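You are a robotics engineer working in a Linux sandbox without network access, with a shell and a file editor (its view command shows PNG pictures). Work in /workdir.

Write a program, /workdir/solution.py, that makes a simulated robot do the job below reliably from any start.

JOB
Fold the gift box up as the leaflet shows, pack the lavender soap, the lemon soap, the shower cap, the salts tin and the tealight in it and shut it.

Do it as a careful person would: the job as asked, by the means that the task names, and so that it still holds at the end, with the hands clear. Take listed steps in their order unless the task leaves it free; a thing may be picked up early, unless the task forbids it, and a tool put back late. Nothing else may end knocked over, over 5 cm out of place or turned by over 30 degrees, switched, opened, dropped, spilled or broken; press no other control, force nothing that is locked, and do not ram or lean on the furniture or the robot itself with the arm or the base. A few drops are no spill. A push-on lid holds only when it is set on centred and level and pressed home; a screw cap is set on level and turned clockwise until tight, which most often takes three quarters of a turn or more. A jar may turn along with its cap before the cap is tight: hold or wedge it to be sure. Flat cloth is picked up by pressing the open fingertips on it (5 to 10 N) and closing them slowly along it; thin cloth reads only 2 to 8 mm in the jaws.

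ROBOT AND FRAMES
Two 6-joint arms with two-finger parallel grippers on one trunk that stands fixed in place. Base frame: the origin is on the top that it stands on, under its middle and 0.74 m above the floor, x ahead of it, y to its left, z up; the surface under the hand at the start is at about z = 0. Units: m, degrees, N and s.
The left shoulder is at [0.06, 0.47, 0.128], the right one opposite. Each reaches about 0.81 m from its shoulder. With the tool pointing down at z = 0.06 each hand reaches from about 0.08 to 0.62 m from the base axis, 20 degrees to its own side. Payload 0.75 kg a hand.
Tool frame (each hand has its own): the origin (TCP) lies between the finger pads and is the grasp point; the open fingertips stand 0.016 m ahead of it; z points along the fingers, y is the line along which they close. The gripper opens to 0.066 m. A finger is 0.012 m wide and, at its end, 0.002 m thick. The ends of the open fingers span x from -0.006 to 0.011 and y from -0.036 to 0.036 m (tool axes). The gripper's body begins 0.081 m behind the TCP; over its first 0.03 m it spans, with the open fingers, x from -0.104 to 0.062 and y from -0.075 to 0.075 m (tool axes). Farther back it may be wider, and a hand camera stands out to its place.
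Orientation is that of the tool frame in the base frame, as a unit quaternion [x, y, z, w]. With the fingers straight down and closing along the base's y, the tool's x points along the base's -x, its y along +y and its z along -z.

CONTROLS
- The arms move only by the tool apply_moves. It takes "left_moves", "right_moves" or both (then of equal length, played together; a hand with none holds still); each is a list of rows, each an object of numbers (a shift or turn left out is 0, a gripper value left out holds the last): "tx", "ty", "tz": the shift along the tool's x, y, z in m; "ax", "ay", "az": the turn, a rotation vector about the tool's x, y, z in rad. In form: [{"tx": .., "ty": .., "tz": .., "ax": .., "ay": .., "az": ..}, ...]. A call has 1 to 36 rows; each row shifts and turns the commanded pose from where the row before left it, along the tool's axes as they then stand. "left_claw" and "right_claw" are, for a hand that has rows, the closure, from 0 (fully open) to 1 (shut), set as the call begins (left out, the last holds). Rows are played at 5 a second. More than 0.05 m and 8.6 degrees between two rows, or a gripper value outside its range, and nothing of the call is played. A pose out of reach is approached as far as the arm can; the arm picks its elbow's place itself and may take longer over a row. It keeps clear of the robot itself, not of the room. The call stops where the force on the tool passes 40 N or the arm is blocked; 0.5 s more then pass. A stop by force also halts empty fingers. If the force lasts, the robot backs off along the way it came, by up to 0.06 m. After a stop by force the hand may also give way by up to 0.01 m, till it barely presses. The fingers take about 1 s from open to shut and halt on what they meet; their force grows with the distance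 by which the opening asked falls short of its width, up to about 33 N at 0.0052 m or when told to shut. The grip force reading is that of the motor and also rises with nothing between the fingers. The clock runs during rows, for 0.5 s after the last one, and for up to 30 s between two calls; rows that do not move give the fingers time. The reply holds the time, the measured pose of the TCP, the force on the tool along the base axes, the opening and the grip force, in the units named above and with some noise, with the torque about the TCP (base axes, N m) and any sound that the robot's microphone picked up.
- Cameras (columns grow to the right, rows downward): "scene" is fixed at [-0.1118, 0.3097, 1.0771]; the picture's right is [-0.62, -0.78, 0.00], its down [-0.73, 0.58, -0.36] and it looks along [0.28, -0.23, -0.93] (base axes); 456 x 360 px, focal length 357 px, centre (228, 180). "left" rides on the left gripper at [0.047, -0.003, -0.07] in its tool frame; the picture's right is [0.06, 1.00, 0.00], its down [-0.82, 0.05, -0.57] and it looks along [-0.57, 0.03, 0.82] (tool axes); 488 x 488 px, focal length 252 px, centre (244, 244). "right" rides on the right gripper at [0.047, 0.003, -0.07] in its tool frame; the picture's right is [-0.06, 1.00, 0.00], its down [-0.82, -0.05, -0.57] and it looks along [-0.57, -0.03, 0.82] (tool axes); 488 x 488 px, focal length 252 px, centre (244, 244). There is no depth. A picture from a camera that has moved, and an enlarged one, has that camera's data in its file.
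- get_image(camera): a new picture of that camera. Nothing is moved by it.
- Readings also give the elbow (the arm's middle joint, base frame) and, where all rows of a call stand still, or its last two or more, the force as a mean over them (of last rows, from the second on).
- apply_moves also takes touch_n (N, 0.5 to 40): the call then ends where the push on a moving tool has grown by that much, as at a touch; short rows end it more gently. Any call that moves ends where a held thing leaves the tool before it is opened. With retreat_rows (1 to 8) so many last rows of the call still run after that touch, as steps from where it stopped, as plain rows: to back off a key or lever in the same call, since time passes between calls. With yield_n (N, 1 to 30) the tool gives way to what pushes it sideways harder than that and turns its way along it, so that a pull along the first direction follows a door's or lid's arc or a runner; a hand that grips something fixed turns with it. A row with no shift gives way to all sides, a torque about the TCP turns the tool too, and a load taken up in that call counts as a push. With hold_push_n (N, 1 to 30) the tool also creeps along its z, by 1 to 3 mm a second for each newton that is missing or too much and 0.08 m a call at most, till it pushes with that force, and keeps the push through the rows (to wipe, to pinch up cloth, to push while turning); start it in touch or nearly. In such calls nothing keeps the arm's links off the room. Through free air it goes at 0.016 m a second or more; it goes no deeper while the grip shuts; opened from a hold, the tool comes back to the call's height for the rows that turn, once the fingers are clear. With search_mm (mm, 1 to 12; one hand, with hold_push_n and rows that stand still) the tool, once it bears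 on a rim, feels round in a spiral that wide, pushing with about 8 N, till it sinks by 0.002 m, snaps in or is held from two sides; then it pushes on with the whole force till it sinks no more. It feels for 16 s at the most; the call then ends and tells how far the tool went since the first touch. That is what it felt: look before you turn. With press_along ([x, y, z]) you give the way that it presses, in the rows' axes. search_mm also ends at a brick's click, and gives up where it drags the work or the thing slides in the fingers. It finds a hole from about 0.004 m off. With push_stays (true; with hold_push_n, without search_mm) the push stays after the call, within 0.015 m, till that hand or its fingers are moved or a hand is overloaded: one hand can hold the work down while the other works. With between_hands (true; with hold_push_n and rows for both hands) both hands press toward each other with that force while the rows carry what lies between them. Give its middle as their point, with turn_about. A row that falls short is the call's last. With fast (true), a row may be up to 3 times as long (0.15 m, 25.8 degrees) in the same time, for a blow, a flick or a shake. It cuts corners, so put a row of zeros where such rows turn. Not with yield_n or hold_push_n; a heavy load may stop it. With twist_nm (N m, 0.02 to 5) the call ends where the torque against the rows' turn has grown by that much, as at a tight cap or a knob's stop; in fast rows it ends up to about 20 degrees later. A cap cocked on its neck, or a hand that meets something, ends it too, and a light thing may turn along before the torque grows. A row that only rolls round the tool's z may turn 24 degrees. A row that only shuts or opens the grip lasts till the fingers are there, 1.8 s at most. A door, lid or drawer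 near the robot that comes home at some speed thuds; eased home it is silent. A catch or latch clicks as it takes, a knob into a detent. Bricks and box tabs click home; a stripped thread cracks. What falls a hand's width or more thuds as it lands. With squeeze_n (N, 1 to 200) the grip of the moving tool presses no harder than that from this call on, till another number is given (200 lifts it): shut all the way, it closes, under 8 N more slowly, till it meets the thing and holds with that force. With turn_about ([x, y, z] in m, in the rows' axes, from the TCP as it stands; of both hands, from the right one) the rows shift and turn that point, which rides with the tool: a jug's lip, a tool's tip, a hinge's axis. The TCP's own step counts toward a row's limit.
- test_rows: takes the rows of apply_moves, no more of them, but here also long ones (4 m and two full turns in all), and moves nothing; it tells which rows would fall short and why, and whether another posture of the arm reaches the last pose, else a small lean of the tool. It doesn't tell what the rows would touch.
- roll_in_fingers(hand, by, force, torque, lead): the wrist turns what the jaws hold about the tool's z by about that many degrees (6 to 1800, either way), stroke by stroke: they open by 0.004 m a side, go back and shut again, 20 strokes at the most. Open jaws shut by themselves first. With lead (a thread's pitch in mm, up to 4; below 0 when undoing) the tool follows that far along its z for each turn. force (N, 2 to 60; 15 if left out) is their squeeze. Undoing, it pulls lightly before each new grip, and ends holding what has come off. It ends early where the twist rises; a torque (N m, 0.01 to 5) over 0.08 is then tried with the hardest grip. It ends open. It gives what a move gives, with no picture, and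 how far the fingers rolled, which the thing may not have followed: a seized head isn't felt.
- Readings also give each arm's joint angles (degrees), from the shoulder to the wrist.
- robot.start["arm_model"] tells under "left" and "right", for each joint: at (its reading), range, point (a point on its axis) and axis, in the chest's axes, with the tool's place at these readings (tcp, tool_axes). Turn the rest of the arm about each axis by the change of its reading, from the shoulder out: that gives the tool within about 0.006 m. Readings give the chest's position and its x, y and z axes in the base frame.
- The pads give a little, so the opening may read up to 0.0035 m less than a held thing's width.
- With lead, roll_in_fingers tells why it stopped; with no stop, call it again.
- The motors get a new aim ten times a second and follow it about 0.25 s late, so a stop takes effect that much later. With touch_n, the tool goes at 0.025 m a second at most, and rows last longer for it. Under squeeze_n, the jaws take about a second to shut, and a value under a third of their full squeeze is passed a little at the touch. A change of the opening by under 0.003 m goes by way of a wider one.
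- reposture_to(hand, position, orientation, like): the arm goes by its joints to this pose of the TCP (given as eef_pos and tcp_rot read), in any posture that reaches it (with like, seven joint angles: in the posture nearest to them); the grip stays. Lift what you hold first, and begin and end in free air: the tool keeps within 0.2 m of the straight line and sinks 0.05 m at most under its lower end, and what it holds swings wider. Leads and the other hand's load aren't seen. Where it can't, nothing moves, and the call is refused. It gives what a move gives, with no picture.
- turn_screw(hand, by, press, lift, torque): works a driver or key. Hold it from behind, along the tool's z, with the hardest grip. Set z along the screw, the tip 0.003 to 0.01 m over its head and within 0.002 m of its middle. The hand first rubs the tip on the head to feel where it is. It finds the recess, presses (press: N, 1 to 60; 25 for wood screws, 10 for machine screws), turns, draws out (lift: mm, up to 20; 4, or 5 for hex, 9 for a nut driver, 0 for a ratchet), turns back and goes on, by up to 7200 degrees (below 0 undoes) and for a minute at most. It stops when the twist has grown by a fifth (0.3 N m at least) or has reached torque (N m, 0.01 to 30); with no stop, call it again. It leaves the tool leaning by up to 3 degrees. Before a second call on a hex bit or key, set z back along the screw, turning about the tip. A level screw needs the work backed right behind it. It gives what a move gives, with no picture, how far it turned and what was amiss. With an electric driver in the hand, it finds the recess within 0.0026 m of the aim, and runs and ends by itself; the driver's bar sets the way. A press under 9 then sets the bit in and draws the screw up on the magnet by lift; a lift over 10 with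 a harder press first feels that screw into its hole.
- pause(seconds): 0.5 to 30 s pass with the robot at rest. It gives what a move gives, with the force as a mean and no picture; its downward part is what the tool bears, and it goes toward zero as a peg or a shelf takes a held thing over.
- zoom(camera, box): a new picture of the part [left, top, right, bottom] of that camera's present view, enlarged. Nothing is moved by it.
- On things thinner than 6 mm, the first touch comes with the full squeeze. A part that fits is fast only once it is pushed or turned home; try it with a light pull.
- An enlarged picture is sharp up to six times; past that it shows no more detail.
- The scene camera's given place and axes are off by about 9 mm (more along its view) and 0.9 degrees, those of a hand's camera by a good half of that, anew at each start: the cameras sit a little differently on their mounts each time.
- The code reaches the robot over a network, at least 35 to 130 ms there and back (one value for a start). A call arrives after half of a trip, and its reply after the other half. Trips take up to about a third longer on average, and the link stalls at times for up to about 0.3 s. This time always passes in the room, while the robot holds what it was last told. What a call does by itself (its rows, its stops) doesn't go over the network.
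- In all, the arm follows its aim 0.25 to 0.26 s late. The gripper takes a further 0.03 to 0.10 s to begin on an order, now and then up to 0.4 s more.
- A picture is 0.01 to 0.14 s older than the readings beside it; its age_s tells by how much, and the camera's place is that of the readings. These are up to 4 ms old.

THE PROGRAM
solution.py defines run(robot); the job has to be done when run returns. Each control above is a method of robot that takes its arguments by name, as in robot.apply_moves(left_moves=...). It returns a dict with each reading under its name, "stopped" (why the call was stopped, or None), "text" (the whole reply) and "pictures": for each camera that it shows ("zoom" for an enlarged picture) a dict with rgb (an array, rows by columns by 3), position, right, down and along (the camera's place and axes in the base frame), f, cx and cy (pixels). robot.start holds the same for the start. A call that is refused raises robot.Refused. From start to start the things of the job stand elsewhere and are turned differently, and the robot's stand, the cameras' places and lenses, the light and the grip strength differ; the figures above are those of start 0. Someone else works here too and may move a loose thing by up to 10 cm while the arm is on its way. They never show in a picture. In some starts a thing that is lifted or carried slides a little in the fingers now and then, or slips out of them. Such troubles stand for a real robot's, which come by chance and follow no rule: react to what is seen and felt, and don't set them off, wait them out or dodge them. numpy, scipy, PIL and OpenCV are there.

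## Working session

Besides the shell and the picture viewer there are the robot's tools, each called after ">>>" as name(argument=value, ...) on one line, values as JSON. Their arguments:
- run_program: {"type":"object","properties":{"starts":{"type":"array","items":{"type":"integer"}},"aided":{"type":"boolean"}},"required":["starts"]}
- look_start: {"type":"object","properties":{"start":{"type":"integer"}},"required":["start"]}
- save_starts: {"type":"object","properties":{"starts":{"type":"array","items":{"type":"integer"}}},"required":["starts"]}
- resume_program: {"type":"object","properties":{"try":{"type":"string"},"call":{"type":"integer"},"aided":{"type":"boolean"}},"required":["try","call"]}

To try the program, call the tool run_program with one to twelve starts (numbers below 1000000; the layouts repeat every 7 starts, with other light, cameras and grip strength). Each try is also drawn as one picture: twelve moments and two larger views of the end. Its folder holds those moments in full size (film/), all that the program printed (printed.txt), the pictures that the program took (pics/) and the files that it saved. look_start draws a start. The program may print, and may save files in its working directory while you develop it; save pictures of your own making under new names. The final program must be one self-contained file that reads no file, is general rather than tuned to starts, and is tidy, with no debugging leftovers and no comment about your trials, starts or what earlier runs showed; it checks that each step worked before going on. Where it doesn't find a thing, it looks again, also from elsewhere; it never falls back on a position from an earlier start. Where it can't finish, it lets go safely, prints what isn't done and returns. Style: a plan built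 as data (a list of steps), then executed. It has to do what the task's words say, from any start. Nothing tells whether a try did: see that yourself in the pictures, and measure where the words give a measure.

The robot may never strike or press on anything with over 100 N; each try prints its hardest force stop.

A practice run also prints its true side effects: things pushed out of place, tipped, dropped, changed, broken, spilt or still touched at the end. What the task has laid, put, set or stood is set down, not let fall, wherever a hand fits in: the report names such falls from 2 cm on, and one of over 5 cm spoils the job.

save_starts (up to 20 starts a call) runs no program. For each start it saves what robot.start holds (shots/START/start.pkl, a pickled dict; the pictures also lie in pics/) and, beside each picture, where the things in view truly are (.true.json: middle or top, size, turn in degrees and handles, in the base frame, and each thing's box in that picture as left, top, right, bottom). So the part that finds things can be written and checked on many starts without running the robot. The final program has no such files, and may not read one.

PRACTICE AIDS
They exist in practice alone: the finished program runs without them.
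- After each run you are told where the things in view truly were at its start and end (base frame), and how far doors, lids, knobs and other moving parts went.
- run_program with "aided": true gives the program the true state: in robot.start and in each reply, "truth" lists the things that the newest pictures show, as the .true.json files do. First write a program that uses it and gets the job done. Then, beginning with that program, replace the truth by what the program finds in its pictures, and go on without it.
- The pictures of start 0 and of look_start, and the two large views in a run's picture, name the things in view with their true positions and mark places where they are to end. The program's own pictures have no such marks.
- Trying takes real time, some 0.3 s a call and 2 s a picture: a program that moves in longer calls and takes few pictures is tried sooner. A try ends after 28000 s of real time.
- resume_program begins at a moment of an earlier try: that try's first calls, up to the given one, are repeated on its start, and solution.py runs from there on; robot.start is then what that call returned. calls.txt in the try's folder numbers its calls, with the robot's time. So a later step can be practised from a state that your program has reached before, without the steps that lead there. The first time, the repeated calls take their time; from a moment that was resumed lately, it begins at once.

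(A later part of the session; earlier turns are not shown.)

```bash
cd /workdir; cat src/kin.py src/body.py src/card.py src/item.py src/ground.py
```

```text
import copy
import functools
import itertools

import cv2
import numpy as np
from scipy import ndimage
from scipy.spatial import cKDTree
from scipy.spatial.distance import cdist
from scipy.spatial.transform import Rotation

# ---------------------------------------------------------------- poses (4 x 4, may be stacked)
X, Y, Z = np.eye(3)


def vec(*a):
    return np.array(a, float)


def unit(v):
    return np.asarray(v, float) / np.linalg.norm(v)


def cos(degrees):
    return np.cos(np.radians(degrees))


def sin(degrees):
    return np.sin(np.radians(degrees))


def angle_of(y, x):
    return np.degrees(np.arctan2(y, x))


def turn(axis, degrees):
    """Rotation about the x, y or z axis (0, 1, 2)."""
    i, j = (axis + 1) % 3, (axis + 2) % 3
    R = np.zeros(np.shape(degrees) + (3, 3))
    R[..., axis, axis] = 1
    R[..., i, i] = R[..., j, j] = cos(degrees)
    R[..., j, i] = sin(degrees)
    R[..., i, j] = -R[..., j, i]
    return R


def expm(w):
    return cv2.Rodrigues(np.asarray(w, float))[0]


def logm(R):
    return Rotation.from_matrix(R).as_rotvec()


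def pose(p=(0, 0, 0), R=np.eye(3)):
    T = np.zeros(np.broadcast_shapes(np.shape(p)[:-1], np.shape(R)[:-2]) + (4, 4))
    T[..., :3, :3], T[..., :3, 3], T[..., 3, 3] = R, p, 1
    return T


def flat(x, y, yaw):
    return pose(np.stack([x, y, 0 * x], -1), turn(2, yaw))


def yaw_of(T):
    return angle_of(T[..., 1, 0], T[..., 0, 0])


def apply(T, points):
    points = np.asarray(points, float)
    if points.ndim == 1:
        return T[..., :3, :3] @ points + T[..., :3, 3]
    return points @ np.swapaxes(T[..., :3, :3], -1, -2) + T[..., None, :3, 3]


def raised(T, height):
    return pose(height * Z) @ T


def blend(a, b, step=0.03, swing=6.0):
    """Poses on the straight way from a to b, without a."""
    w, shift = logm(a[:3, :3].T @ b[:3, :3]), b[:3, 3] - a[:3, 3]
    n = max(1, int(np.ceil(max(np.linalg.norm(shift) / step, np.degrees(np.linalg.norm(w)) / swing) - 1e-6)))
    return [pose(a[:3, 3] + shift * k / n, a[:3, :3] @ expm(w * k / n)) for k in range(1, n + 1)]


# ---------------------------------------------------------------- kinematics
SIGN = {"left": -1.0, "right": 1.0}
OTHER = {"left": "right", "right": "left"}
SHOULDER = {hand: vec(0.06, -0.47 * s, 0.128) for hand, s in SIGN.items()}
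LOW, HIGH = vec(-150, -90, 20, -110, 12, -172), vec(150, 68, 172, 110, 123, 172)
STIFFNESS = vec(2.5, 3.0, 4.0, 0.8, 1.5, 0.5)  # N m per degree
TIP = 0.016
OPEN, NARROW = 0.066, 0.026


def chain(hand, q):
    """Joint points, joint axes and tool pose for six joint angles."""
    s, q = SIGN[hand], np.moveaxis(q, -1, 0)
    R2 = turn(2, s * q[0]) @ turn(1, q[1])
    R3 = R2 @ turn(1, q[2])
    R5 = R3 @ turn(2, s * q[3]) @ turn(1, q[4])
    elbow = SHOULDER[hand] + R2 @ vec(0.06, 0, 0.3)
    wrist = elbow + 0.3 * R3[..., 2]
    shoulder = SHOULDER[hand] + 0 * elbow
    points = np.stack([shoulder, shoulder, elbow, wrist, wrist, wrist], -2)
    axes = np.stack([s * Z + 0 * elbow, R2[..., 1], R2[..., 1], s * R3[..., 2], R5[..., 1], s * R5[..., 2]], -2)
    return points, axes, pose(wrist + 0.2 * R5[..., 2], R5 @ turn(2, s * q[5]))


def fk(hand, q):
    return chain(hand, q)[2]


def ik(hand, T):
    """Joint angles (elbow up) for a tool pose; a pose out of reach gives a stretched elbow."""
    s, R = SIGN[hand], T[..., :3, :3]
    w = T[..., :3, 3] - 0.2 * R[..., 2] - SHOULDER[hand]
    upper, bend = np.hypot(0.06, 0.3), angle_of(0.06, 0.3)
    r, d = np.hypot(w[..., 0], w[..., 1]), np.linalg.norm(w, axis=-1)

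    def corner(a, b, c):
        return np.degrees(np.arccos(np.clip((a * a + b * b - c * c) / (2 * a * b), -1, 1)))
    q1 = s * angle_of(w[..., 1], w[..., 0])
    q2 = angle_of(r, w[..., 2]) - corner(upper, d, 0.3) - bend
    q3 = 180 - corner(upper, 0.3, d) + bend
    M = np.swapaxes(turn(2, s * q1) @ turn(1, q2 + q3), -1, -2) @ R
    return np.stack([q1, q2, q3, s * angle_of(M[..., 1, 2], M[..., 0, 2]),
                     np.degrees(np.arccos(np.clip(M[..., 2, 2], -1, 1))),
                     s * angle_of(M[..., 2, 1], -M[..., 2, 0])], -1)


def digging(hand, q, direction):
    """How much harder a fingertip that sticks comes to press down, for each newton that the soft arm pushes it on."""
    points, axes, T = chain(hand, q)
    levers = np.cross(axes, T[..., None, :3, 3] - points)
    sink = levers[..., 2] / STIFFNESS
    return (sink * (levers * direction[..., None, :]).sum(-1)).sum(-1) / (sink * levers[..., 2]).sum(-1)


def aim(point, along, closing, at=(0, 0, TIP)):
    """Tool pose with the fingers along one direction, closing along another, and tool point `at` on a point."""
    z = unit(along)
    y = unit(closing - z * (closing @ z))
    R = np.c_[np.cross(y, z), y, z]
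    return pose(point - R @ vec(*at), R)


def leaning(toward, degrees, aside=X, aside_degrees=0):
    """Direction of fingers that point down while the wrist leans toward a side."""
    return unit(-Z - toward * np.tan(np.radians(degrees)) - aside * np.tan(np.radians(aside_degrees)))


# ---------------------------------------------------------------- clearance
FINGER = np.array([(0.002, 0.002, 0.011, 0.006), (0, 0.006, -0.004, 0.010), (-0.003, 0.011, -0.026, 0.016),
                   (-0.016, 0.016, -0.055, 0.016), (0.016, 0.016, -0.058, 0.016)])
PALM = np.array([(0, 0.045, -0.112, 0.034), (0, -0.045, -0.112, 0.034), (0, 0, -0.118, 0.04),
                 (-0.072, 0, -0.11, 0.035), (0.047, 0, -0.078, 0.02), (0, 0, -0.16, 0.042), (0, 0, -0.2, 0.045)])
FINGERS, HAND = 2 * len(FINGER), 2 * len(FINGER) + len(PALM)
MAST = [((0, 0), 0.055, 0.06), ((0, 0), 0.03, 1.3)]
STANDS = [((0, 0), 0.055, 0.03)] + [(SHOULDER[hand][:2], 0.11, 0.075) for hand in SIGN]


def with_radii(centres, radii):
    return np.concatenate([centres, np.broadcast_to(np.reshape(radii, (-1, 1)), centres.shape[:-1] + (1,))], -1)


def hand_balls(T, width):
    """Balls (x, y, z, radius) that cover a hand: the fingers first, then the palm."""
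    local = np.r_[FINGER, FINGER * (1, -1, 1, 1), PALM]
    spread = np.r_[[Y] * len(FINGER), [-Y] * len(FINGER), 0 * PALM[:, :3]] * np.asarray(width)[..., None, None] / 2
    return with_radii(apply(T, local[:, :3] + spread), local[:, 3])


def balls(hand, q, width):
    """Balls that cover a whole arm."""
    points, _, T = chain(hand, q)
    shoulder, elbow, wrist = (points[..., None, k, :] for k in (1, 2, 3))
    return np.concatenate([hand_balls(T, width),
                           with_radii(wrist + np.linspace(0.2, 1, 5)[:, None] * (elbow - wrist), 0.042),
                           with_radii(elbow + np.linspace(0.25, 0.75, 3)[:, None] * (shoulder - elbow), 0.05)], -2)


def gap(a, b):
    """For each set of balls in a, the least distance to the balls b."""
    if not len(b):
        return np.ones(a.shape[:-2])
    apart = (cdist(a.reshape(-1, 4)[:, :3], b[:, :3]) - b[:, 3]).min(1)
    return (apart.reshape(a.shape[:-1]) - a[..., 3]).min(-1)


def point_gap(a, points):
    """For each set of balls, the least distance to some points, up to 5 cm."""
    if not len(points):
        return np.ones(a.shape[:-2])
    return (np.minimum(cKDTree(points).query(a[..., :3], distance_upper_bound=0.1)[0], 0.1) - a[..., 3]).min(-1)


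def post_gap(a, xy, radius, top):
    """For each set of balls, the least distance to an upright cylinder."""
    out, up = np.hypot(a[..., 0] - xy[0], a[..., 1] - xy[1]) - radius, a[..., 2] - top
    return (np.where((out > 0) & (up > 0), np.hypot(out, up), np.maximum(out, up)) - a[..., 3]).min(-1)


def joint_room(q):
    """Room left to the joint limits; a degree counts as 2 mm."""
    return 0.002 * np.minimum(q - LOW, HIGH - q).min(-1)


def own_gap(hand, q, a):
    """Room left to the joint limits, the table, the arm's base and the mast."""
    base = SHOULDER[hand][:2]
    gaps = [joint_room(q), (a[..., FINGERS:, 2] - a[..., FINGERS:, 3]).min(-1) - 0.005,
            post_gap(a[..., :HAND, :], base, 0.12, 0.08), post_gap(a[..., :HAND, :], base, 0.08, 0.18)]
    return np.min(gaps + [post_gap(a, *post) for post in MAST], 0)


# ---------------------------------------------------------------- the blank
# Box frame: origin under the middle of the floor panel, +y toward the lid, z up.
CARD = 0.003
HX, HY, WALL = 0.1015, 0.0915, 0.053
EAR_Y, TOP_Y, INNER_Y, LID_Y, FLAP_Y, WING_X = 0.0885, 0.1445, 0.151, 0.145, 0.3175, 0.0975


def make_panels():
    """name: (parent, point on the crease, crease axis, outline); folding up turns about the axis."""
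    def both(half):
        return [(x, y) for x, y in half] + [(-x, y) for x, y in half[::-1]]
    panels = {
        "floor": (None, None, None, both([(HX, -HY), (HX, HY)])),
        "front": ("floor", (0, -HY), (-1, 0), both([(0.1028, -TOP_Y), (0.1028, -HY)])),
        "top": ("front", (0, -TOP_Y), (-1, 0), both([(0.0988, -INNER_Y), (0.0988, -TOP_Y)])),
        "inner": ("top", (0, -INNER_Y), (-1, 0), both([(0.097, -0.2025), (0.0988, -INNER_Y)])),
        "back": ("floor", (0, HY), (1, 0), both([(HX, HY), (HX, LID_Y)])),
        "lid": ("back", (0, LID_Y), (1, 0), both([(WING_X, LID_Y), (WING_X, FLAP_Y)])),
        "flap": ("lid", (0, FLAP_Y), (1, 0), both([(0.0917, FLAP_Y), (0.0802, 0.3615)])),
    }
    for s, tag in ((1, "+"), (-1, "-")):
        def put(points, t=1):
            return [(s * x, t * y) for x, y in points][::s * t]
        panels["side" + tag] = ("floor", (s * HX, 0), (0, -s),
                                put([(HX, -EAR_Y), (0.1544, -EAR_Y), (0.1544, EAR_Y), (HX, EAR_Y)]))
        ear = [(0.1043, EAR_Y), (0.1524, EAR_Y), (0.1524, 0.1283), (0.1428, 0.1483), (0.1043, 0.1483)]
        panels["front ear" + tag] = ("side" + tag, (0, -EAR_Y), (-1, 0), put(ear, -1))
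        panels["back ear" + tag] = ("side" + tag, (0, EAR_Y), (1, 0), put(ear))
        panels["wing" + tag] = ("lid", (s * WING_X, 0), (0, -s),
                                put([(WING_X, 0.1515), (0.110, 0.1555), (0.1215, 0.166), (0.132, 0.181),
                                     (0.1419, 0.200), (0.1419, 0.2925), (WING_X, 0.309)]))
    return panels


PANELS = make_panels()
NAMES = list(PANELS)
HINGES = NAMES[1:]
TABS = [[(s * 0.039, -0.2025), (s * 0.040, -0.2055), (s * 0.072, -0.2055), (s * 0.073, -0.2025)][::s] for s in (1, -1)]
PLATES = [(name, PANELS[name][3]) for name in NAMES] + [("inner", tab) for tab in TABS]


def frames(angles):
    """For each panel the pose that takes its flat coordinates into the box frame."""
    out = {"floor": np.eye(4)}
    for name, (parent, point, axis, _) in PANELS.items():
        if parent:
            R, pivot = expm(np.radians(angles.get(name, 0.0)) * vec(*axis, 0)), vec(*point, CARD / 2)
            out[name] = out[parent] @ pose(pivot - R @ pivot, R)
    return out


def sides(outline):
    """Both ends and the outward normal of each side of an outline that runs anticlockwise."""
    ends = zip(np.array(outline), np.roll(outline, -1, 0))
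    return [(a, b, unit(vec(b[1] - a[1], a[0] - b[0]))) for a, b in ends]


def inside(outline, xy):
    return np.all([(xy - a) @ normal < 0 for a, _, normal in sides(outline)], 0)


def along_sides(outline, gap):
    """Evenly spread points on an outline, each with the direction of its side."""
    counts = [round(np.linalg.norm(b - a) / gap) for a, b, _ in sides(outline)]
    return [(*(a + (b - a) * (k + 0.5) / n), *unit(b - a)) for (a, b, _), n in zip(sides(outline), counts) for k in range(n)]


def make_cover(outline, gap=0.02):
    """Points that cover a panel."""
    grid = np.mgrid[-0.16:0.16:gap, -0.21:0.37:gap].reshape(2, -1).T
    xy = np.r_[np.array(along_sides(outline, 0.015))[:, :2], grid[inside(outline, grid)], outline]
    return np.c_[xy, np.full(len(xy), CARD / 2)]


COVER = {name: make_cover(PANELS[name][3]) for name in NAMES}


def card_points(angles, names=NAMES):
    places = frames(angles)
    return np.concatenate([apply(places[name], COVER[name]) for name in names])


def thinned(points, step=0.02):
    """Of the points in each cell of a grid, the one farthest from the box's long axis."""
    points = points[np.argsort(-np.abs(points[:, 0]) - 0.3 * np.abs(points[:, 1]))]
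    cells = np.rint(points / step + (0, 0, 0.1)).astype(int) @ (1, 100, 10000)
    return points[np.unique(cells, return_index=True)[1]]


# ---------------------------------------------------------------- the items
class Item:
    """A thing to be packed; its pose lies under its middle, with x along its length."""

    def __init__(self, name, size, slot, hue, saturation, skirt):
        self.name, self.size, self.slot, self.round = name, vec(*size), vec(*slot, CARD), size[0] == size[1]
        self.hue, self.saturation, self.skirt = hue, saturation, skirt
        self.pose, self.holder = None, None
        x, y, z = self.size / 2
        if self.round:
            self.normals = turn(2, np.arange(0, 360, 15)) @ X
            self.rim, self.cores = x * self.normals, (x - z) * self.normals[::3]
        else:
            edge = np.array(along_sides([(x, -y), (x, y), (-x, y), (-x, -y)], 0.008))
            self.rim, self.normals = edge[:, :3] * (1, 1, 0), edge[:, [3, 2, 0]] * (1, -1, 0)
            self.cores = vec(*[(i * (x - z), j * (y - z), 0) for i in (-1, -0.33, 0.33, 1) for j in (-1, 1)])

    def stances(self):
        """Its pose, and for a round one the same turned every way."""
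        return self.pose @ pose(R=turn(2, np.arange(0, 180, 15) if self.round else [0]))

    @property
    def balls(self):
        return with_radii(apply(self.pose, self.cores + self.size[2] / 2 * Z), 0.575 * self.size[2])


# name, size, place in the box, hue (None: white), saturation, how far down its sides the colour goes
ITEMS = [("shower cap", (0.068, 0.04, 0.018), (-0.05, -0.03), 341, 0.26, 0.018),
         ("lavender soap", (0.062, 0.042, 0.02), (-0.05, 0.036), 260, 0.35, 0.02),
         ("lemon soap", (0.062, 0.042, 0.02), (0.04, 0.038), 52, 0.6, 0.02),
         ("salts tin", (0.05, 0.05, 0.02), (0.017, -0.026), 215, 0.55, 0.006),
         ("tealight", (0.038, 0.038, 0.018), (0.068, -0.03), None, 0, 0)]


# ---------------------------------------------------------------- the table and what stands on it
CELL, CORNER = 0.005, vec(-0.45, -0.75)
GRID = CORNER + CELL * np.stack(np.mgrid[:250, :300], -1)


def lookup(field, points, step=(CELL, CELL, 0.01)):
    n = field.ndim
    index = np.rint((points[..., :n] - np.r_[CORNER, 0][:n]) / step[:n]).astype(int)
    return field[tuple(np.clip(index[..., k], 0, field.shape[k] - 1) for k in range(n))]


def depth(mask):
    """How far each cell lies inside a mask (below 0: outside)."""
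    return CELL * (ndimage.distance_transform_edt(mask) - ndimage.distance_transform_edt(~mask))


class Ground:
    """Where the table bears, and the room around things that must not be touched."""

    def __init__(self, table, height):
        self.table = depth(table)
        solid = height[..., None] >= 0.01 * np.arange(42)
        solid[0, 0, 0] = True
        self.distance = ndimage.distance_transform_edt(~solid, sampling=(CELL, CELL, 0.01)).astype("f4")

    def gap(self, a):
        return (lookup(self.distance, a) - a[..., 3]).min(-1)

    def card_cost(self, boxes, card, slack=0.0):
        """What each box pose costs: the card keeps off things and on the table, and what is raised off the robot."""
        costs, high = [], card[:, 2] > 0.008
        for chunk in np.array_split(boxes, len(boxes) // 100 + 1):
            a = with_radii(apply(chunk, card), 0.002)
            room = np.minimum(self.gap(a), lookup(self.table, a).min(-1) + 0.07)
            cost = 20 * np.maximum(-np.min([post_gap(a, xy, plate, 0.02) for xy, plate, _ in STANDS], 0), 0)
            for xy, plate, column in STANDS if high.any() else []:
                room = np.minimum(room, post_gap(a[:, high], xy, column, 1))
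                cost += 60 * np.maximum(-post_gap(a[:, high], xy, plate, 0.02), 0)
            costs.append(np.where(room > -slack, cost + 100 * np.maximum(0.012 - room, 0), np.inf))
        return np.concatenate(costs)
```

```bash
cd /workdir; cat src/jobs.py src/arm.py
```

```text
# ---------------------------------------------------------------- what each step asks of the hands
class Option:
    """One way for a hand to do its part: key poses in the box frame, and the line that it works on."""

    def __init__(self, keys, cost=0.0, line=np.nan, **details):
        self.keys, self.cost, self.line = np.array(keys), cost, line
        self.__dict__.update(details)


class Part:
    """All options of one hand in a job, and the jaws' opening at each key pose."""

    def __init__(self, options, widths, hover=0.035, scrape=0 * X):
        self.options, self.widths, self.scrape = options, np.r_[widths[0], widths], scrape
        keys = np.array([o.keys for o in options])
        self.keys = np.concatenate([raised(keys[:, :1], hover), keys], 1)
        self.balls = hand_balls(self.keys, self.widths)
        self.cost, self.line = np.array([(o.cost, o.line) for o in options]).T

    def only(self, good):
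        return Part([o for o, keep in zip(self.options, good) if keep], self.widths[1:])

    def costs(self, hand, boxes, ground, slack=0.0):
        """For each box pose and option: what it costs this hand, infinite where it cannot."""
        costs = np.full((len(boxes), len(self.options)), np.inf)
        wrists = apply(boxes, self.keys[:, 1, :3, 3] - 0.2 * self.keys[:, 1, :3, 2])
        near = np.argwhere(np.linalg.norm(wrists - SHOULDER[hand], axis=-1) < 0.605)
        for chunk in np.array_split(near, len(near) * len(self.widths) // 2000 + 1):
            q = ik(hand, boxes[chunk[:, 0], None] @ self.keys[chunk[:, 1]])
            good = (joint_room(q).min(-1) > 0) & (np.abs(np.diff(q, axis=1)).max((1, 2), initial=0) < 120)
            a = balls(hand, q[good], self.widths)
            room = np.minimum(own_gap(hand, q[good], a), ground.gap(a) - 0.004).min(1)
            room = np.minimum(room, lookup(ground.table, a[:, 1, [0, FINGERS // 2]]).min(-1))
            cramped = np.maximum(0.26 - np.linalg.norm(a[:, 1, 0, :2] - SHOULDER[hand][:2], axis=1), 0)
            jam = np.maximum(digging(hand, q[good, 1], boxes[chunk[good, 0], :3, :3] @ self.scrape) - 0.75, 0)
            cost = 100 * np.maximum(0.015 - room, 0) + 20 * cramped + 6 * jam
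            costs[tuple(chunk[good].T)] = np.where(room > -slack, cost, np.inf)
        return costs + self.cost

    def arm(self, hand, box, option):
        """Balls that cover the arm at the key poses of an option."""
        return balls(hand, ik(hand, box @ self.keys[option]), self.widths).reshape(-1, 4)


class Job:
    """A working hand and a helping hand at the card, which passes through the given shapes."""

    def __init__(self, work, hold, shapes):
        points = np.concatenate([card_points(angles) for angles in shapes])
        self.card = thinned(points)
        hold = hold.only(point_gap(hold.balls, points[points[:, 2] > 0.008]).min(1) > 0.005)
        off = np.nan_to_num(np.abs(work.line[:, None] - hold.line))
        pair = np.full(off.shape, np.inf)
        for k, a in enumerate(work.balls):
            near = np.flatnonzero(off[k] < 0.031)
            apart = gap(hold.balls[near, 1], a.reshape(-1, 4))
            pair[k, near] = np.where(apart > 0.014, 60 * np.maximum(0.03 - apart, 0) + 20 * off[k, near], np.inf)
        useful = np.isfinite(pair).any(0)
        self.work, self.hold, self.pair = work, hold.only(useful), pair[:, useful]

    def solve(self, boxes, ground, slack=0.0):
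        """For each box pose the least cost, with the working hand and the two options that give it."""
        best, choice = np.full(len(boxes), np.inf), [None] * len(boxes)
        card = ground.card_cost(boxes, self.card, slack)
        for hand in SIGN:
            where = np.flatnonzero(np.isfinite(card))
            work = self.work.costs(hand, boxes[where], ground, slack)
            where, work = where[np.isfinite(work).any(1)], work[np.isfinite(work).any(1)]
            for k, works, holds in zip(where, work, self.hold.costs(OTHER[hand], boxes[where], ground, slack)):
                table = works[:, None] + holds + self.pair + card[k]
                for _ in range(3):
                    w, h = np.unravel_index(table.argmin(), table.shape)
                    if table[w, h] >= best[k]:
                        break
                    arms = self.work.arm(hand, boxes[k], w), self.hold.arm(OTHER[hand], boxes[k], h)
                    if gap(*arms) > 0.012:
                        best[k], choice[k] = table[w, h], (hand, w, h)
                    table[w, h] = np.inf
        return best, choice

    def prepare(self, cell, choice):
        hand, w, h = choice
        busy = [with_radii(apply(cell.box, self.card), 0.008),
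                self.work.arm(hand, cell.box, w), self.hold.arm(OTHER[hand], cell.box, h)]
        clear_way(cell, np.concatenate(busy), cell.box)
        team = Team(cell, hand, self.work.options[w], self.hold.options[h])
        team.engage(self.work.widths[0])
        return team


def make_presses():
    """Poses of shut fingers that stand on the origin, upright or leaning, and what each costs."""
    for heading, tilt in [(0, 0)] + list(itertools.product(range(0, 360, 45), (18, 34))):
        for roll in (0, 90, 180, 270):
            T = aim(np.zeros(3), leaning(turn(2, heading) @ X, tilt), turn(2, heading + roll) @ X)
            corners = apply(T, [(x, y, TIP) for x in (-0.006, 0.009) for y in (-0.002, 0.002)])
            yield raised(T, -corners[:, 2].min()), tilt / 60


PRESSES = list(make_presses())


def pressing(spots, across=None):
    """Ways to set the shut fingertips on one of these spots; the first spots are the better ones."""
    return Part([Option([pose(spot) @ T], 0.02 * rank + cost, np.nan if across is None else spot @ across)
                 for rank, spot in enumerate(np.array(spots)) for T, cost in PRESSES], [0])


class Lever:
    """Poses of a hand whose outer finger works on a flap that lies beyond a crease."""

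    def __init__(self, crease, out, length, roll, aside=0):
        self.crease, self.out, self.length, self.roll, self.aside = vec(*crease, 0), out, length, roll, aside
        self.along = np.cross(Z, out)
        self.line = self.crease @ self.along

    def finger(self, out, height, tilt, width=OPEN):
        point = self.crease + out * self.out + (height + 0.0055 * sin(abs(self.aside))) * Z
        return aim(point, leaning(self.out, tilt, self.along, self.aside), self.roll * self.out,
                   (0.002, self.roll * width / 2, TIP))

    def through(self, width, *stops):
        """Poses from the fingertip's places (mm out from the crease, mm up) and tilts."""
        return [self.finger(out / 1000, height / 1000, tilt, width) for out, height, tilt in stops]

    def rim(self, angle, more=0.0, height=0.0, tilt=5):
        """The fingertip at the flap's cut edge."""
        radius = self.length + more
        return self.finger(radius * cos(angle), radius * sin(angle) + height, tilt)

    def face(self, angle, width=NARROW):
        """The fingertip on the flap's outer face."""
        radius = self.length - np.interp(angle, (0, 40, 90), (0.004, 0.009, 0.012))
        return self.finger(radius * cos(angle), radius * sin(angle) + 0.001,
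                           np.interp(angle, (20, 65, 150), (5, 15, 28)), width)


def flap_job(name, angles, top):
    """Raise a side, a wing or the lid's flap."""
    s = -1 if name.endswith("-") else 1
    if name.startswith("side"):
        out, length, places = s * X, WALL, [(s * HX, y) for y in (0, 0.035, -0.035, 0.07, -0.07)]
        spots = [(-s * x, y, CARD) for x in (0.02, 0.045) for y in (0, 0.025, -0.025, 0.05, -0.05, 0.075, -0.075)]
    elif name.startswith("wing"):
        out, length, places = s * X, 0.0444, [(s * WING_X, y) for y in (0.245, 0.212, 0.28)]
        spots = [(-s * x, y, CARD) for x in (0.02, 0.045) for y in (0.235, 0.21, 0.26, 0.185, 0.295)]
    else:
        out, length, places = Y, 0.044, [(x, FLAP_Y) for x in (0, 0.035, -0.035)]
        spots = [(x, y, CARD) for y in (0.2, 0.16) for x in (0, 0.03, -0.03, 0.06, -0.06)]
    levers = [Lever(place, out, length, roll, aside) for place in places for roll in (1, -1) for aside in (0, 20, -20)]
    works = [Option([v.rim(0, 0.012), v.face(30, OPEN), v.face(65, OPEN), v.face(top)],
                    0.05 * (k // 6) + abs(v.aside) / 25, v.line, lever=v) for k, v in enumerate(levers)]
    return Job(Part(works, [OPEN, OPEN, OPEN, NARROW], scrape=-out), pressing(spots, np.cross(Z, out)),
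               [{**angles, name: a} for a in (0, 20, 55, 90, top)])


def ear_pose(name, angle, roll, side=86.0):
    """An upright hand that holds an ear by its upper edge."""
    s, t = (-1 if name.endswith("-") else 1), (-1 if name.startswith("front") else 1)
    along = vec(-s * sin(angle), t * cos(angle), 0)
    root = vec(s * (HX + 0.037 * cos(side) / sin(side)), t * EAR_Y, 0.037)
    return aim(root + 0.046 * along, -Z, roll * np.cross(Z, along), (0.002, 0, TIP))


def ear_job(name, angles, top):
    works = [Option([ear_pose(name, a, roll) for a in np.linspace(0, top, 6)], roll=roll) for roll in (1, -1)]
    rows = (-0.06, 0, 0.06, 0.115) + (-0.115,) * (angles.get("front", 0) < 3)
    spots = [(x, y, CARD) for y in rows for x in (-0.065, -0.02, 0.02, 0.065)]
    return Job(Part(works, [NARROW] + [0] * 5), pressing(spots), [{**angles, name: a} for a in (0, 45, 90, top)])


def front_job(name, angles, top):
    works = []
    for x, roll in itertools.product((0, -0.022, 0.022), (1, -1)):
        edge, wall = Lever((x, -INNER_Y), -Y, 0.0515, roll), Lever((x, -HY), -Y, 0, roll)
        keys = (wall.through(OPEN, (123, 0, 5), (113, 2, 25), (-24, 56, 15))
                + wall.through(0.045, (110, 60, 26), (0, 41, 26)) + wall.through(0, (0, 8, -8)))
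        works.append(Option(keys, 5 * abs(x), wall.line, lever=edge, wall=wall))
    spots = [(x, y, CARD) for y in (0.03, 0.01, 0.055) for x in (0, -0.022, 0.022)]
    shapes = [angles] + [{**angles, "front": f, "top": t} for f, t in ((25, 0), (55, 0), (90, 0), (90, 50), (90, 150))]
    return Job(Part(works, [OPEN] * 3 + [0.045, 0.045, 0], scrape=Y), pressing(spots, X), shapes)


def wing_pose(s, angle, roll):
    """A hand that holds a wing by its upper edge while back wall and lid are raised by this angle."""
    place = frames({"back": angle, "wing+": 90, "wing-": 90})["wing+" if s > 0 else "wing-"]
    return aim(apply(place, (s * (WING_X + 0.028), 0.208, CARD / 2)), leaning(-Y, 0.45 * angle), roll * X, (0.002, 0, TIP))


def lid_shapes(angles, turns):
    return [{**angles, "back": min(a, 90), "lid": max(a - 90, 0)} for a in turns]


def on_items():
    return pressing([(*slot, CARD + size[2]) for _, size, slot, *_ in ITEMS])


def back_job(name, angles, top):
    works = [Option([wing_pose(s, a, roll) for a in np.linspace(0, top, 4)], side=s, roll=roll)
             for s in (1, -1) for roll in (1, -1)]
    return Job(Part(works, [NARROW, 0, 0, NARROW]), on_items(), lid_shapes(angles, (0, 30, top)))


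def lid_pose(option, angle, out=0.0, up=0.0):
    """Shut fingertips behind the lid, when back wall and lid together have turned by this angle."""
    back = np.interp(angle, (0, 40, 90, 150), (0.01, 0.016, 0.03, 0.055))
    point = apply(frames(lid_shapes({}, [angle])[0])["lid"], (option.x, FLAP_Y - back, 0)) + (0, out, up)
    return aim(point, leaning(Y, option.tilt), option.roll * X, (0.008 if option.roll < 0 else -0.006, 0, TIP))


def guide_pose(press, angle, flap):
    """Fingertips, turned as in a pressing pose, on the outer face of the lid's flap."""
    place = frames({**lid_shapes({}, [angle])[0], "flap": flap})["flap"]
    point = apply(place, (np.clip(press[0, 3], -0.04, 0.04), FLAP_Y + 0.027, 0))
    corners = vec(*[(x, y, TIP) for x in (-0.006, 0.009) for y in (-0.002, 0.002)]) @ press[:3, :3].T
    return pose(point - corners[np.argmax(corners[:, 1])] * (0, 1, 1), press[:3, :3])


def lid_job(name, angles, top):
    start, works = angles["back"] + angles["lid"], []
    for x, (roll, tilt) in itertools.product((0, 0.04, -0.04), ((-1, 30), (-1, 38), (1, 38))):
        way = Option([], x=x, roll=roll, tilt=tilt)
        keys = [lid_pose(way, start, 0.048, 0.02), lid_pose(way, start, 0.04, -0.018)] + [lid_pose(way, a) for a in (50, 80, top)]
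        works.append(Option(keys, 5 * abs(x) + 0.1 * roll + 0.1, x=x, roll=roll, tilt=tilt))
    holds = on_items()
    holds = holds.only([o.keys[0][1, 2] > 0.5 for o in holds.options])
    return Job(Part(works, [0] * 5), holds, lid_shapes(angles, (start, 60, 90, top)))


# ---------------------------------------------------------------- the arms
ROW = ("tx", "ty", "tz", "ax", "ay", "az")


class Trouble(Exception):
    """A step cannot go on as planned."""


class Arm:
    """One arm: turns true tool poses into rows, allowing for joint offsets, sag and friction."""

    def __init__(self, hand, reading):
        self.hand = hand
        self.offset, self.bias, self.push = np.zeros(6), np.zeros(6), np.zeros(3)
        self.firmness = 1.0
        self.read(reading)
        self.command, self.goal = self.raw, self.q

    def read(self, r):
        self.raw = pose(r[self.hand + "_eef_pos"], Rotation.from_quat(r[self.hand + "_tcp_rot"]).as_matrix())
        coarse, fine = np.delete(vec(*r[self.hand + "_joint angles"]), 2), ik(self.hand, self.raw)
        self.q = fine if np.abs(fine - coarse).max() < 1.5 else coarse
        self.force, self.width = vec(*r[self.hand + "_force"]), r[self.hand + "_grip_width"]

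    @property
    def pose(self):
        return fk(self.hand, self.q + self.offset)

    @property
    def aim(self):
        return fk(self.hand, self.goal + self.offset)

    @property
    def balls(self):
        return balls(self.hand, self.q + self.offset, self.width)

    def lag(self, q, way):
        """Where the joints come to rest relative to their command when they arrive moving that way."""
        points, axes, T = chain(self.hand, q)
        masses = ((0.8, 0.2 * points[1] + 0.8 * points[2]), (0.8, (points[2] + points[3]) / 2),
                  (0.9, points[3] + T[:3, :3] @ vec(-0.02, 0, 0.09)))
        load = sum(axes[1] @ np.cross(c - points[1], -9.8 * m * Z) for m, c in masses)
        friction = vec(0.17, 0.6 + 0.08 * load, 0.55, 0.15, 0.3, 0.22)
        return self.bias + vec(0, 0.2 * load - 0.5, 0, 0, 0, 0) - way * friction

    def eased(self, path):
        """The path with its last stretch slowed down, so that the soft joints do not swing past its end."""
        a, b = ik(self.hand, ([self.aim] + path)[-2]), ik(self.hand, path[-1])
        if np.abs(b - a)[:3].max() < 1.2:
            return path
        return path[:-1] + [fk(self.hand, a + share * (b - a)) for share in (0.55, 0.85)] + path[-1:]

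    def rows(self, path, push):
        """For each pose of the path, and two more to settle, the rows that lead there; push is a force to exert."""
        q, commands, way = self.q, [], np.zeros(6)
        self.push, before, push = push, self.push, push * (1, 1, self.firmness)
        for k, T in enumerate(path):
            new = ik(self.hand, T) - self.offset
            way = np.clip((new - q) / 0.12, -1, 1) if np.abs(new - q).max() > 1e-6 else way
            q = new
            points, axes, _ = chain(self.hand, q)
            force = push if k else (push + before * (1, 1, self.firmness)) / 2
            give = np.cross(axes, T[:3, 3] - points) @ force / STIFFNESS
            commands.append(fk(self.hand, q + give - self.lag(q, way)))
        give = np.cross(axes, T[:3, 3] - points) @ push / STIFFNESS
        commands += [fk(self.hand, q + give - self.lag(q, share * way)) for share in (1, 0.4)]
        self.goal = q
        groups = []
        for command in commands:
            groups.append([])
            for T in blend(self.command, command, 0.048, 8.3):
                step = np.linalg.inv(self.command) @ T
                groups[-1].append(dict(zip(ROW, map(float, np.r_[step[:3, 3], logm(step[:3, :3])]))))
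                self.command = T
        return groups

    def learn(self):
        """After a move through free air: take in how far the arm fell short."""
        miss, self.firmness = self.q - self.goal, 1.0
        if np.abs(miss).max() > 2.5:
            self.command = fk(self.hand, self.q - self.lag(self.q, 0))
        else:
            self.bias += 0.5 * np.clip(miss, -1, 1)

    def halt(self):
        self.command, self.goal, self.push = self.raw, self.q, np.zeros(3)
```

```bash
cd /workdir; cat src/motion.py src/stage.py
```

```text
# ---------------------------------------------------------------- moving both arms
REST = vec(0, -25, 105, 0, 95, 0)
NONE = np.zeros(3)


class Motion:
    """The robot's arms, among the things that are believed to be on the table."""

    def __init__(self, robot):
        self.robot, self.reply, self.clicks = robot, robot.start, 0
        self.arms = {hand: Arm(hand, robot.start) for hand in SIGN}
        self.box, self.angles, self.items, self.ground = np.eye(4), dict.fromkeys(NAMES, 0.0), {}, None
        self.chance = np.random.default_rng(0)

    def take(self, reply):
        self.reply = reply
        self.clicks += reply["text"].count("click")
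        for arm in self.arms.values():
            arm.read(reply)

    def play(self, paths, push=None, claw=None, carrying=False, **limits):
        """Lead hands along their paths together; push gives forces (N) and claw the jaws' openings (m)."""
        paths = {hand: self.arms[hand].eased(list(path)) for hand, path in paths.items()}
        length = max(len(path) for path in paths.values())
        groups = {hand: self.arms[hand].rows(path + [path[-1]] * (length - len(path)), (push or {}).get(hand, NONE))
                  for hand, path in paths.items()}
        rows = {hand: [] for hand in paths}
        for step in zip(*groups.values()):
            for hand, group in zip(groups, step):
                rows[hand] += group + [{}] * (max(map(len, step)) - len(group))
        claws = {hand + "_claw": float(np.clip(1 - width / OPEN, 0, 1)) for hand, width in (claw or {}).items()}
        for k in range(0, max(map(len, rows.values())), 36):
            moves = {hand + "_moves": rows[hand][k:k + 36] for hand in rows}
            self.take(self.robot.apply_moves(**moves, **claws, **limits))
            if "out of reach" in self.reply["text"]:
                for hand in paths:
                    self.arms[hand].halt()
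                raise Trouble("a pose was out of reach")
            if self.reply["stopped"]:
                pushing = {hand: (arm.aim, arm.push) for hand, arm in self.arms.items() if arm.push.any()}
                for arm in self.arms.values():
                    arm.halt()
                if "left the tool" not in self.reply["stopped"] or carrying:
                    raise Trouble(self.reply["stopped"])
                ends = {hand: [T] for hand, (T, _) in pushing.items()} | {hand: paths[hand][-1:] for hand in paths}
                return self.play(ends, {hand: force for hand, (_, force) in pushing.items()}, claw, True)

    def go(self, hand, goal, step=0.03, push=NONE, **limits):
        self.play({hand: blend(self.arms[hand].aim, goal, step)}, {hand: push}, **limits)

    def jaws(self, hand, width, rows=3, **limits):
        self.play({hand: [self.arms[hand].aim] * rows}, None, {hand: width}, **limits)

    def wait(self, seconds):
        self.take(self.robot.pause(seconds=seconds))

    def press(self, goals):
        """Set fingertips down on something firm, and take in how hard they come to press."""
        self.play({hand: blend(self.arms[hand].aim, T, 0.012) for hand, T in goals.items()}, dict.fromkeys(goals, -3 * Z))
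        self.play({hand: [T] for hand, T in goals.items()}, dict.fromkeys(goals, -12 * Z))
        for hand in goals:
            self.arms[hand].firmness *= np.clip(15 / max(self.arms[hand].force[2], 1), 0.7, 1.25)

    def let_up(self):
        """Lift the hands that press on the card."""
        paths = {hand: blend(arm.aim, raised(arm.aim, 0.035), 0.018) for hand, arm in self.arms.items() if arm.push.any()}
        if paths:
            self.play(paths)

    def back_off(self):
        """After a stop: lift the hands that are down among the things."""
        for hand, arm in self.arms.items():
            if arm.pose[2, 3] < 0.13:
                self.go(hand, raised(arm.aim, 0.07), 0.015)

    def item_balls(self, without=None):
        return np.concatenate([np.zeros((0, 4))] + [item.balls for item in self.items.values() if item is not without])

    def holds(self, item):
        """Whether an item lies within the walls."""
        x, y, z = apply(np.linalg.inv(self.box), item.pose[:3, 3])
        return self.angles["front"] > 80 and abs(x) < HX - 0.012 and abs(y) < HY - 0.015 and z < 0.03

    def contents(self):
        """Points on top of the packed items, in the box frame."""
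        tops = [item.balls[:, :3] + 0.008 * Z for item in self.items.values() if self.holds(item)]
        return apply(np.linalg.inv(self.box), np.concatenate([np.zeros((0, 3))] + tops))

    def route(self, hand, goal, width, load):
        """A path through free air, or None: straight up, across by the joints, and straight down."""
        arm, other = self.arms[hand], self.arms[OTHER[hand]].balls
        items, card = self.item_balls(load), apply(self.box, card_points(self.angles))
        carried = np.zeros((0, 4)) if load is None else vec((0.014, 0, 0.004, 0.026), (-0.014, 0, 0.004, 0.026))

        def room(q, skip=0):
            a = balls(hand, q, width)
            b = np.concatenate([with_radii(apply(fk(hand, q), carried[:, :3]), carried[:, 3]), a], 1)
            b = b[:, skip and skip + len(carried):]
            return np.min([own_gap(hand, q, a), gap(a, other) - 0.015, self.ground.gap(b) - 0.004, gap(b, items) - 0.005,
                           point_gap(b, card) - 0.008, (b[..., 2] - b[..., 3]).min(1) - 0.005], 0)

        def ladder(T):
            """Joint angles on the way straight up from a pose, as far as that way is clear."""
            q = ik(hand, np.array([raised(T, h) for h in np.arange(0, 0.3, 0.02)]))
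            clear = room(q, FINGERS)
            return q[:np.argmax(np.r_[clear, -1] < min(clear[0], 0) - 0.004)]

        def across(a, b):
            n = max(len(blend(fk(hand, a), fk(hand, b), 0.042, 7.2)), int(np.abs(b - a).max() / 7.2) + 1)
            return a + (b - a) * np.arange(1, n + 1)[:, None] / n

        if gap(balls(hand, ik(hand, goal), width), other) < 0.008:
            return None
        up, down = ladder(arm.aim), ladder(goal)
        least = min(0, room(up[:1], FINGERS)[0], room(down[:1], FINGERS)[0]) - 0.003
        ends = list(itertools.product(np.flatnonzero(room(up) > least), np.flatnonzero(room(down) > least)))
        ends.sort(key=lambda e: e[0] + e[1] + 0.5 * abs(e[0] - e[1]))
        tries = [(end, 0) for end in ends[:40:2] + ends[40::9]]
        tries += [(ends[self.chance.integers(len(ends))], 6 + k / 12) for k in range(300 if ends else 0)]
        for (i, j), spread in tries:
            via = (up[i] + down[j]) / 2 + spread * self.chance.normal(size=6) * (1, 1, 1, 0.5, 1, 1)
            via[1] -= spread / 2
            middle = np.r_[across(up[i], via), across(via, down[j])] if spread else across(up[i], down[j])
            stops = np.r_[up[i:i + 1], middle]
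            if room(np.r_[middle, (stops[1:] + stops[:-1]) / 2]).min() > least:
                return list(fk(hand, np.r_[up[i:0:-2][::-1], middle, down[:j][::2][::-1]][:-1])) + [goal]
        return None

    def travel(self, hand, goal, claw=None, load=None):
        """Go to a pose through free air; the other arm makes way if it has to."""
        arm, other = self.arms[hand], OTHER[hand]
        width = max(arm.width, claw or 0)
        path = self.route(hand, goal, width, load)
        if path is None and np.abs(self.arms[other].goal - REST).max() > 8:
            away = self.route(other, fk(other, REST), self.arms[other].width, None)
            if away:
                self.play({other: away})
                path = self.route(hand, goal, width, load)
        if path is None:
            raise Trouble("no free way for the %s hand" % hand)
        self.play({hand: path}, None, None if claw is None else {hand: claw}, load is not None)
        arm.learn()

    def bring(self, goals):
        """Bring hands to their poses, each with its opening; the one whose place is free goes first."""
        self.let_up()
        order = sorted(goals, key=lambda h: gap(balls(h, ik(h, goals[h][0]), OPEN), self.arms[OTHER[h]].balls) < 0.02)
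        for hand in order * 2:
            if len(blend(self.arms[hand].aim, goals[hand][0], 0.003, 1)) > 1:
                self.travel(hand, *goals[hand])

    def rest(self):
        self.bring({hand: (fk(hand, REST), None) for hand in SIGN})


# ---------------------------------------------------------------- moving the items
def grasp_options():
    """Ways to hold an item across its short side, in the item's frame."""
    return Part([Option([aim(vec(0, 0, 0.005 + 0.0055 * sin(abs(lean))), leaning(X, lean), roll * Y)], abs(lean) / 25)
                 for roll in (1, -1) for lean in (0, 20, -20)], [OPEN], 0.075)


GRASPS = grasp_options()


def grasp_costs(cell, hand, item, places, width):
    """For each place of an item and each grasp: what it costs this hand among the other things."""
    costs = GRASPS.costs(hand, places, cell.ground, 0.003)
    good = np.isfinite(costs)
    a = hand_balls((places[:, None] @ GRASPS.keys[:, 1])[good], width)
    card = apply(cell.box, card_points(cell.angles))
    room = np.minimum(gap(a, cell.item_balls(item)), point_gap(a, card[card[:, 2] > 0.008]))
    costs[good] += np.where(room > -0.012, 150 * np.maximum(0.006 - room, 0), np.inf)
    return costs


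def choose_grasp(cell, item, places, extra):
    """The best hand, the item's pose as it is grasped, the grasp, and the place to take it to."""
    starts = item.stances()
    best, choice = np.inf, None
    for hand in SIGN:
        picks = grasp_costs(cell, hand, item, starts, OPEN)
        if np.isfinite(picks).any():
            rolls = [ik(hand, T[:, None] @ GRASPS.keys[:, 1])[..., 5] for T in (starts, places)]
            total = (picks[:, None] + grasp_costs(cell, hand, item, places, item.size[1] + 0.01) + extra[:, None]
                     + np.abs(rolls[0][:, None] - rolls[1]) / 600 + np.abs(rolls[0] - cell.arms[hand].q[5])[:, None] / 600)
            s, p, g = np.unravel_index(total.argmin(), total.shape)
            if total[s, p, g] < best:
                best, choice = total[s, p, g], (hand, starts[s], GRASPS.keys[g, 1], places[p])
    if choice is None:
        raise Trouble("no way to take the " + item.name)
    return choice


def carry(cell, item, places, extra, boxed=False):
    """Take an item to the best of some places and set it down there."""
    cell.let_up()
    for _ in range(4):
        hand, start, grasp, place = choose_grasp(cell, item, places, extra)
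        cell.travel(hand, raised(start @ grasp, 0.06), OPEN)
        before = item.pose
        cell.spot(hand, item)
        if len(blend(before, item.pose, 0.015, 15)) == 1:
            break
    else:
        raise Trouble("the %s does not stay put" % item.name)
    item.pose = pose(item.pose[:3, 3], (start if item.round else item.pose)[:3, :3])
    cell.go(hand, raised(item.pose @ grasp, 0.03))
    cell.go(hand, item.pose @ grasp, 0.01)
    cell.jaws(hand, 0, 6, squeeze_n=16)
    if abs(cell.arms[hand].width - item.size[1]) > 0.007:
        raise Trouble("the %s is not in the fingers" % item.name)
    item.holder = hand
    cell.travel(hand, raised(place @ grasp, 0.065), load=item)
    if abs(cell.arms[hand].width - item.size[1]) > 0.007:
        raise Trouble("the %s slipped out" % item.name)
    before = cell.box
    grasp = cell.grasp_seen(hand, item, grasp)
    place = (cell.box @ np.linalg.inv(before) @ place if boxed else place) @ grasp
    cell.go(hand, raised(place, 0.015), 0.02, carrying=True)
    cell.go(hand, place, 0.005, -1.5 * Z, carrying=True)
    cell.jaws(hand, item.size[1] + 0.01)
    item.holder, item.pose = None, place @ np.linalg.inv(grasp)
    cell.go(hand, raised(place, 0.065), 0.02)
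    cell.spot(hand, item)


def park(cell, item, busy, box):
    """Set an item aside, off the busy balls and well off the line along which the box gets slid."""
    spots = np.c_[GRID[::4, ::4].reshape(-1, 2), np.full(GRID[::4, ::4, 0].size, 0.01)]
    a = with_radii(spots[:, None], 0.04)
    room = np.min([lookup(cell.ground.table, spots) - 0.055, cell.ground.gap(a) - 0.03, gap(a, busy) - 0.02,
                   gap(a, cell.item_balls(item)) - 0.02, point_gap(a, apply(cell.box, card_points(cell.angles))) - 0.02]
                  + [post_gap(a, xy, plate, 1) - 0.02 for xy, plate, _ in STANDS], 0)
    spots = spots[room > 0] * (1, 1, 0)
    x, y, _ = apply(np.linalg.inv(box), spots).T
    extra = (20 * np.maximum(0.28 - np.hypot(x, y - np.clip(y, -0.2, 0.5)), 0)
             + 3 * np.linalg.norm(spots - item.pose[:3, 3], axis=1))
    best = np.argsort(extra)[:150]
    places = pose(spots[best, None], turn(2, np.arange(0, 180, 45))).reshape(-1, 4, 4)
    carry(cell, item, places, np.repeat(extra[best], 4))


def clear_way(cell, busy, box):
    """Set aside the items that are in the way of these balls; tell whether there were any."""
    found = [item for item in cell.items.values() if not cell.holds(item) and gap(item.balls, busy) < 0.012]
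    for item in sorted(found, key=lambda item: -np.linalg.norm(item.pose[:3, 3] - box[:3, 3])):
        park(cell, item, busy, box)
    return bool(found)


class Packing:
    """The job of putting an item in its place in the box, with a hand that can take it from where it lies."""

    def __init__(self, cell, name):
        self.item, self.card = cell.items[name], thinned(card_points(cell.angles))
        self.hands = [hand for hand in SIGN
                      if np.isfinite(grasp_costs(cell, hand, self.item, self.item.stances(), OPEN)).any()]

    def solve(self, boxes, ground, slack=0.0):
        costs = [GRASPS.costs(hand, boxes @ pose(self.item.slot), ground, slack).min(1) for hand in self.hands]
        return ground.card_cost(boxes, self.card, slack) + np.min(costs + [np.full(len(boxes), np.inf)], 0), [None] * len(boxes)

    def prepare(self, cell, choice):
        return cell


def pack(cell, name):
    item = cell.items[name]
    carry(cell, item, (cell.box @ pose(item.slot))[None], np.zeros(1), True)


# ---------------------------------------------------------------- moving the box
def remoteness(a, b):
    return np.linalg.norm(a[..., :3, 3] - b[..., :3, 3], axis=-1) + np.abs((yaw_of(a) - yaw_of(b) + 180) % 360 - 180) / 300


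def stations(cell):
    """Poses that the box can be slid to, the nearest first."""
    heading = 180 * round(yaw_of(cell.box) / 180)
    x, y, yaw = np.mgrid[0.08:0.42:0.012, -0.3:0.301:0.025, -45:46:7.5].reshape(3, -1)
    boxes = flat(x, y, yaw + heading)
    boxes = boxes[np.isfinite(cell.ground.card_cost(boxes, thinned(card_points(cell.angles))))]
    return boxes[np.argsort(remoteness(boxes, cell.box))]


def slideway(cell, goal, vias):
    """The box's poses on a clear way to a goal, straight or by way of one other pose; None if there is none."""
    card = thinned(card_points(cell.angles))
    slack = next((s for s in (0.003, 0.01, 0.03) if np.isfinite(cell.ground.card_cost(cell.box[None], card, s)[0])), 0.08)
    detours = remoteness(vias, cell.box) + remoteness(vias, goal)
    for via in [None, *vias[np.argsort(detours)[:900:3]]]:
        way = blend(cell.box, goal, 0.012, 2.5) if via is None else \
            blend(cell.box, via, 0.012, 2.5) + blend(via, goal, 0.012, 2.5)
        if np.isfinite(cell.ground.card_cost(np.array(way), card, slack)).all():
            return np.array(way)
    return None


@functools.lru_cache(None)
def drag_options(on_lid):
    if on_lid:
        return pressing([(x, y, CARD) for y in (0.23, 0.19, 0.27) for x in (0, 0.055, -0.055)])
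    return pressing([(x, y, CARD) for y in (0, -0.035, 0.045, 0.122) for x in (0, 0.055, -0.055)])


def choose_drag(cell, way):
    """Fingertips that lead the box as far along the way as can be: one can shift it, it takes two to turn it."""
    card = card_points(cell.angles)
    card = np.r_[card[card[:, 2] > 0.008], cell.contents()]
    parts = [drag_options(False), drag_options(True)]
    parts = [part.only(point_gap(part.balls, card).min(1) > 0.004) for part in parts]
    boxes = np.r_[cell.box[None], way]
    costs = {(hand, k): np.maximum.accumulate(part.costs(hand, boxes, cell.ground, 0.002))
             for hand in SIGN for k, part in enumerate(parts)}
    teams = [[(hand, 0), (OTHER[hand], 1)] for hand in SIGN]
    if abs((yaw_of(way[-1]) - yaw_of(cell.box) + 180) % 360 - 180) < 2:
        teams += [[(hand, 0)] for hand in SIGN]
    for end in range(len(way), 0, -1):
        for team in sorted(teams, key=lambda team: sum(costs[member][end].min() + 1 for member in team)):
            picks = [(hand, parts[k], costs[hand, k][end].argmin()) for hand, k in team]
            if all(np.isfinite(costs[member][end].min()) for member in team) and (len(team) == 1 or all(
                    gap(*[part.arm(hand, box, k) for hand, part, k in picks]) > 0.012 for box in boxes[:end + 1:3])):
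                return way[:end], {hand: part.keys[k, 1] for hand, part, k in picks}
    raise Trouble("no way to slide the box")


def slide(cell, way):
    """Slide the box along the way, or as far as it goes without setting the fingertips anew."""
    way, tips = choose_drag(cell, way)
    start, card = cell.box, thinned(card_points(cell.angles))
    boxes = np.r_[start[None], way]
    busy = [with_radii(apply(boxes, card), 0.008)] + [hand_balls(boxes @ T, 0) for T in tips.values()]
    clear_way(cell, np.concatenate([a.reshape(-1, 4) for a in busy]), way[-1])
    cell.bring({hand: (cell.box @ raised(T, 0.035), 0) for hand, T in tips.items()})
    cell.confirm(next(iter(tips)), start)
    cell.press({hand: cell.box @ T for hand, T in tips.items()})
    before = cell.box
    shifts = {hand: (way[-1] @ T - before @ T)[:3, 3] for hand, T in tips.items()}
    longest = max(map(np.linalg.norm, shifts.values())) + 1e-4
    pushes = {}
    for hand, shift in shifts.items():
        outward = unit(cell.arms[hand].pose[:3, 3] - SHOULDER[hand]) @ shift
        down = max(np.linalg.norm(shift) - 0.25 * outward, 0.4 * longest)
        pushes[hand] = (12 if len(cell.contents()) else 9) * (0.6 * shift - down * Z) / longest
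    steps = [T for a, b in zip([before, *way], way) for T in blend(a, b, 0.007, 1.3)]
    cell.slid(way[-1])
    try:
        cell.play({hand: [box @ T for box in [before, before] + steps] for hand, T in tips.items()}, pushes)
        cell.let_up()
    except Trouble:
        cell.back_off()
    cell.look(next(iter(tips)))


def best_station(cell, jobs):
    """A way to a pose of the box that suits the first job that can be done at all, and if possible the others."""
    boxes = stations(cell)
    effort = 8 * remoteness(boxes, cell.box)
    for job in jobs.values():
        costs = np.full(len(boxes), np.inf)
        for k in range(0, len(boxes), 150):
            if np.sort(costs)[7] < effort[k] + 0.3:
                break
            costs[k:k + 150] = job.solve(boxes[k:k + 150], cell.ground)[0] + effort[k:k + 150]
        best = np.argsort(costs)[:min(40, np.isfinite(costs).sum())]
        if len(best):
            later = sum(0.5 * np.minimum(other.solve(boxes[best], cell.ground)[0], 3)
                        for other in jobs.values() if other is not job)
            for k in best[np.argsort(costs[best] + later)][:10]:
                way = slideway(cell, boxes[k], boxes)
                if way is not None:
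                    return way
    raise Trouble("no place for the box from which to go on")


def stage(cell, jobs):
    """Choose one of the jobs, and see to it that the box lies right for it and that no item is in the way."""
    for slides in range(7):
        solved = {name: job.solve(cell.box[None], cell.ground, 0.004 if slides else 0.001) for name, job in jobs.items()}
        name = min(solved, key=lambda name: solved[name][0][0])
        (cost,), (choice,) = solved[name]
        if cost < 3 + 2 * slides:
            return name, jobs[name].prepare(cell, choice)
        slide(cell, best_station(cell, jobs))
    raise Trouble("the box does not come to lie right")
```

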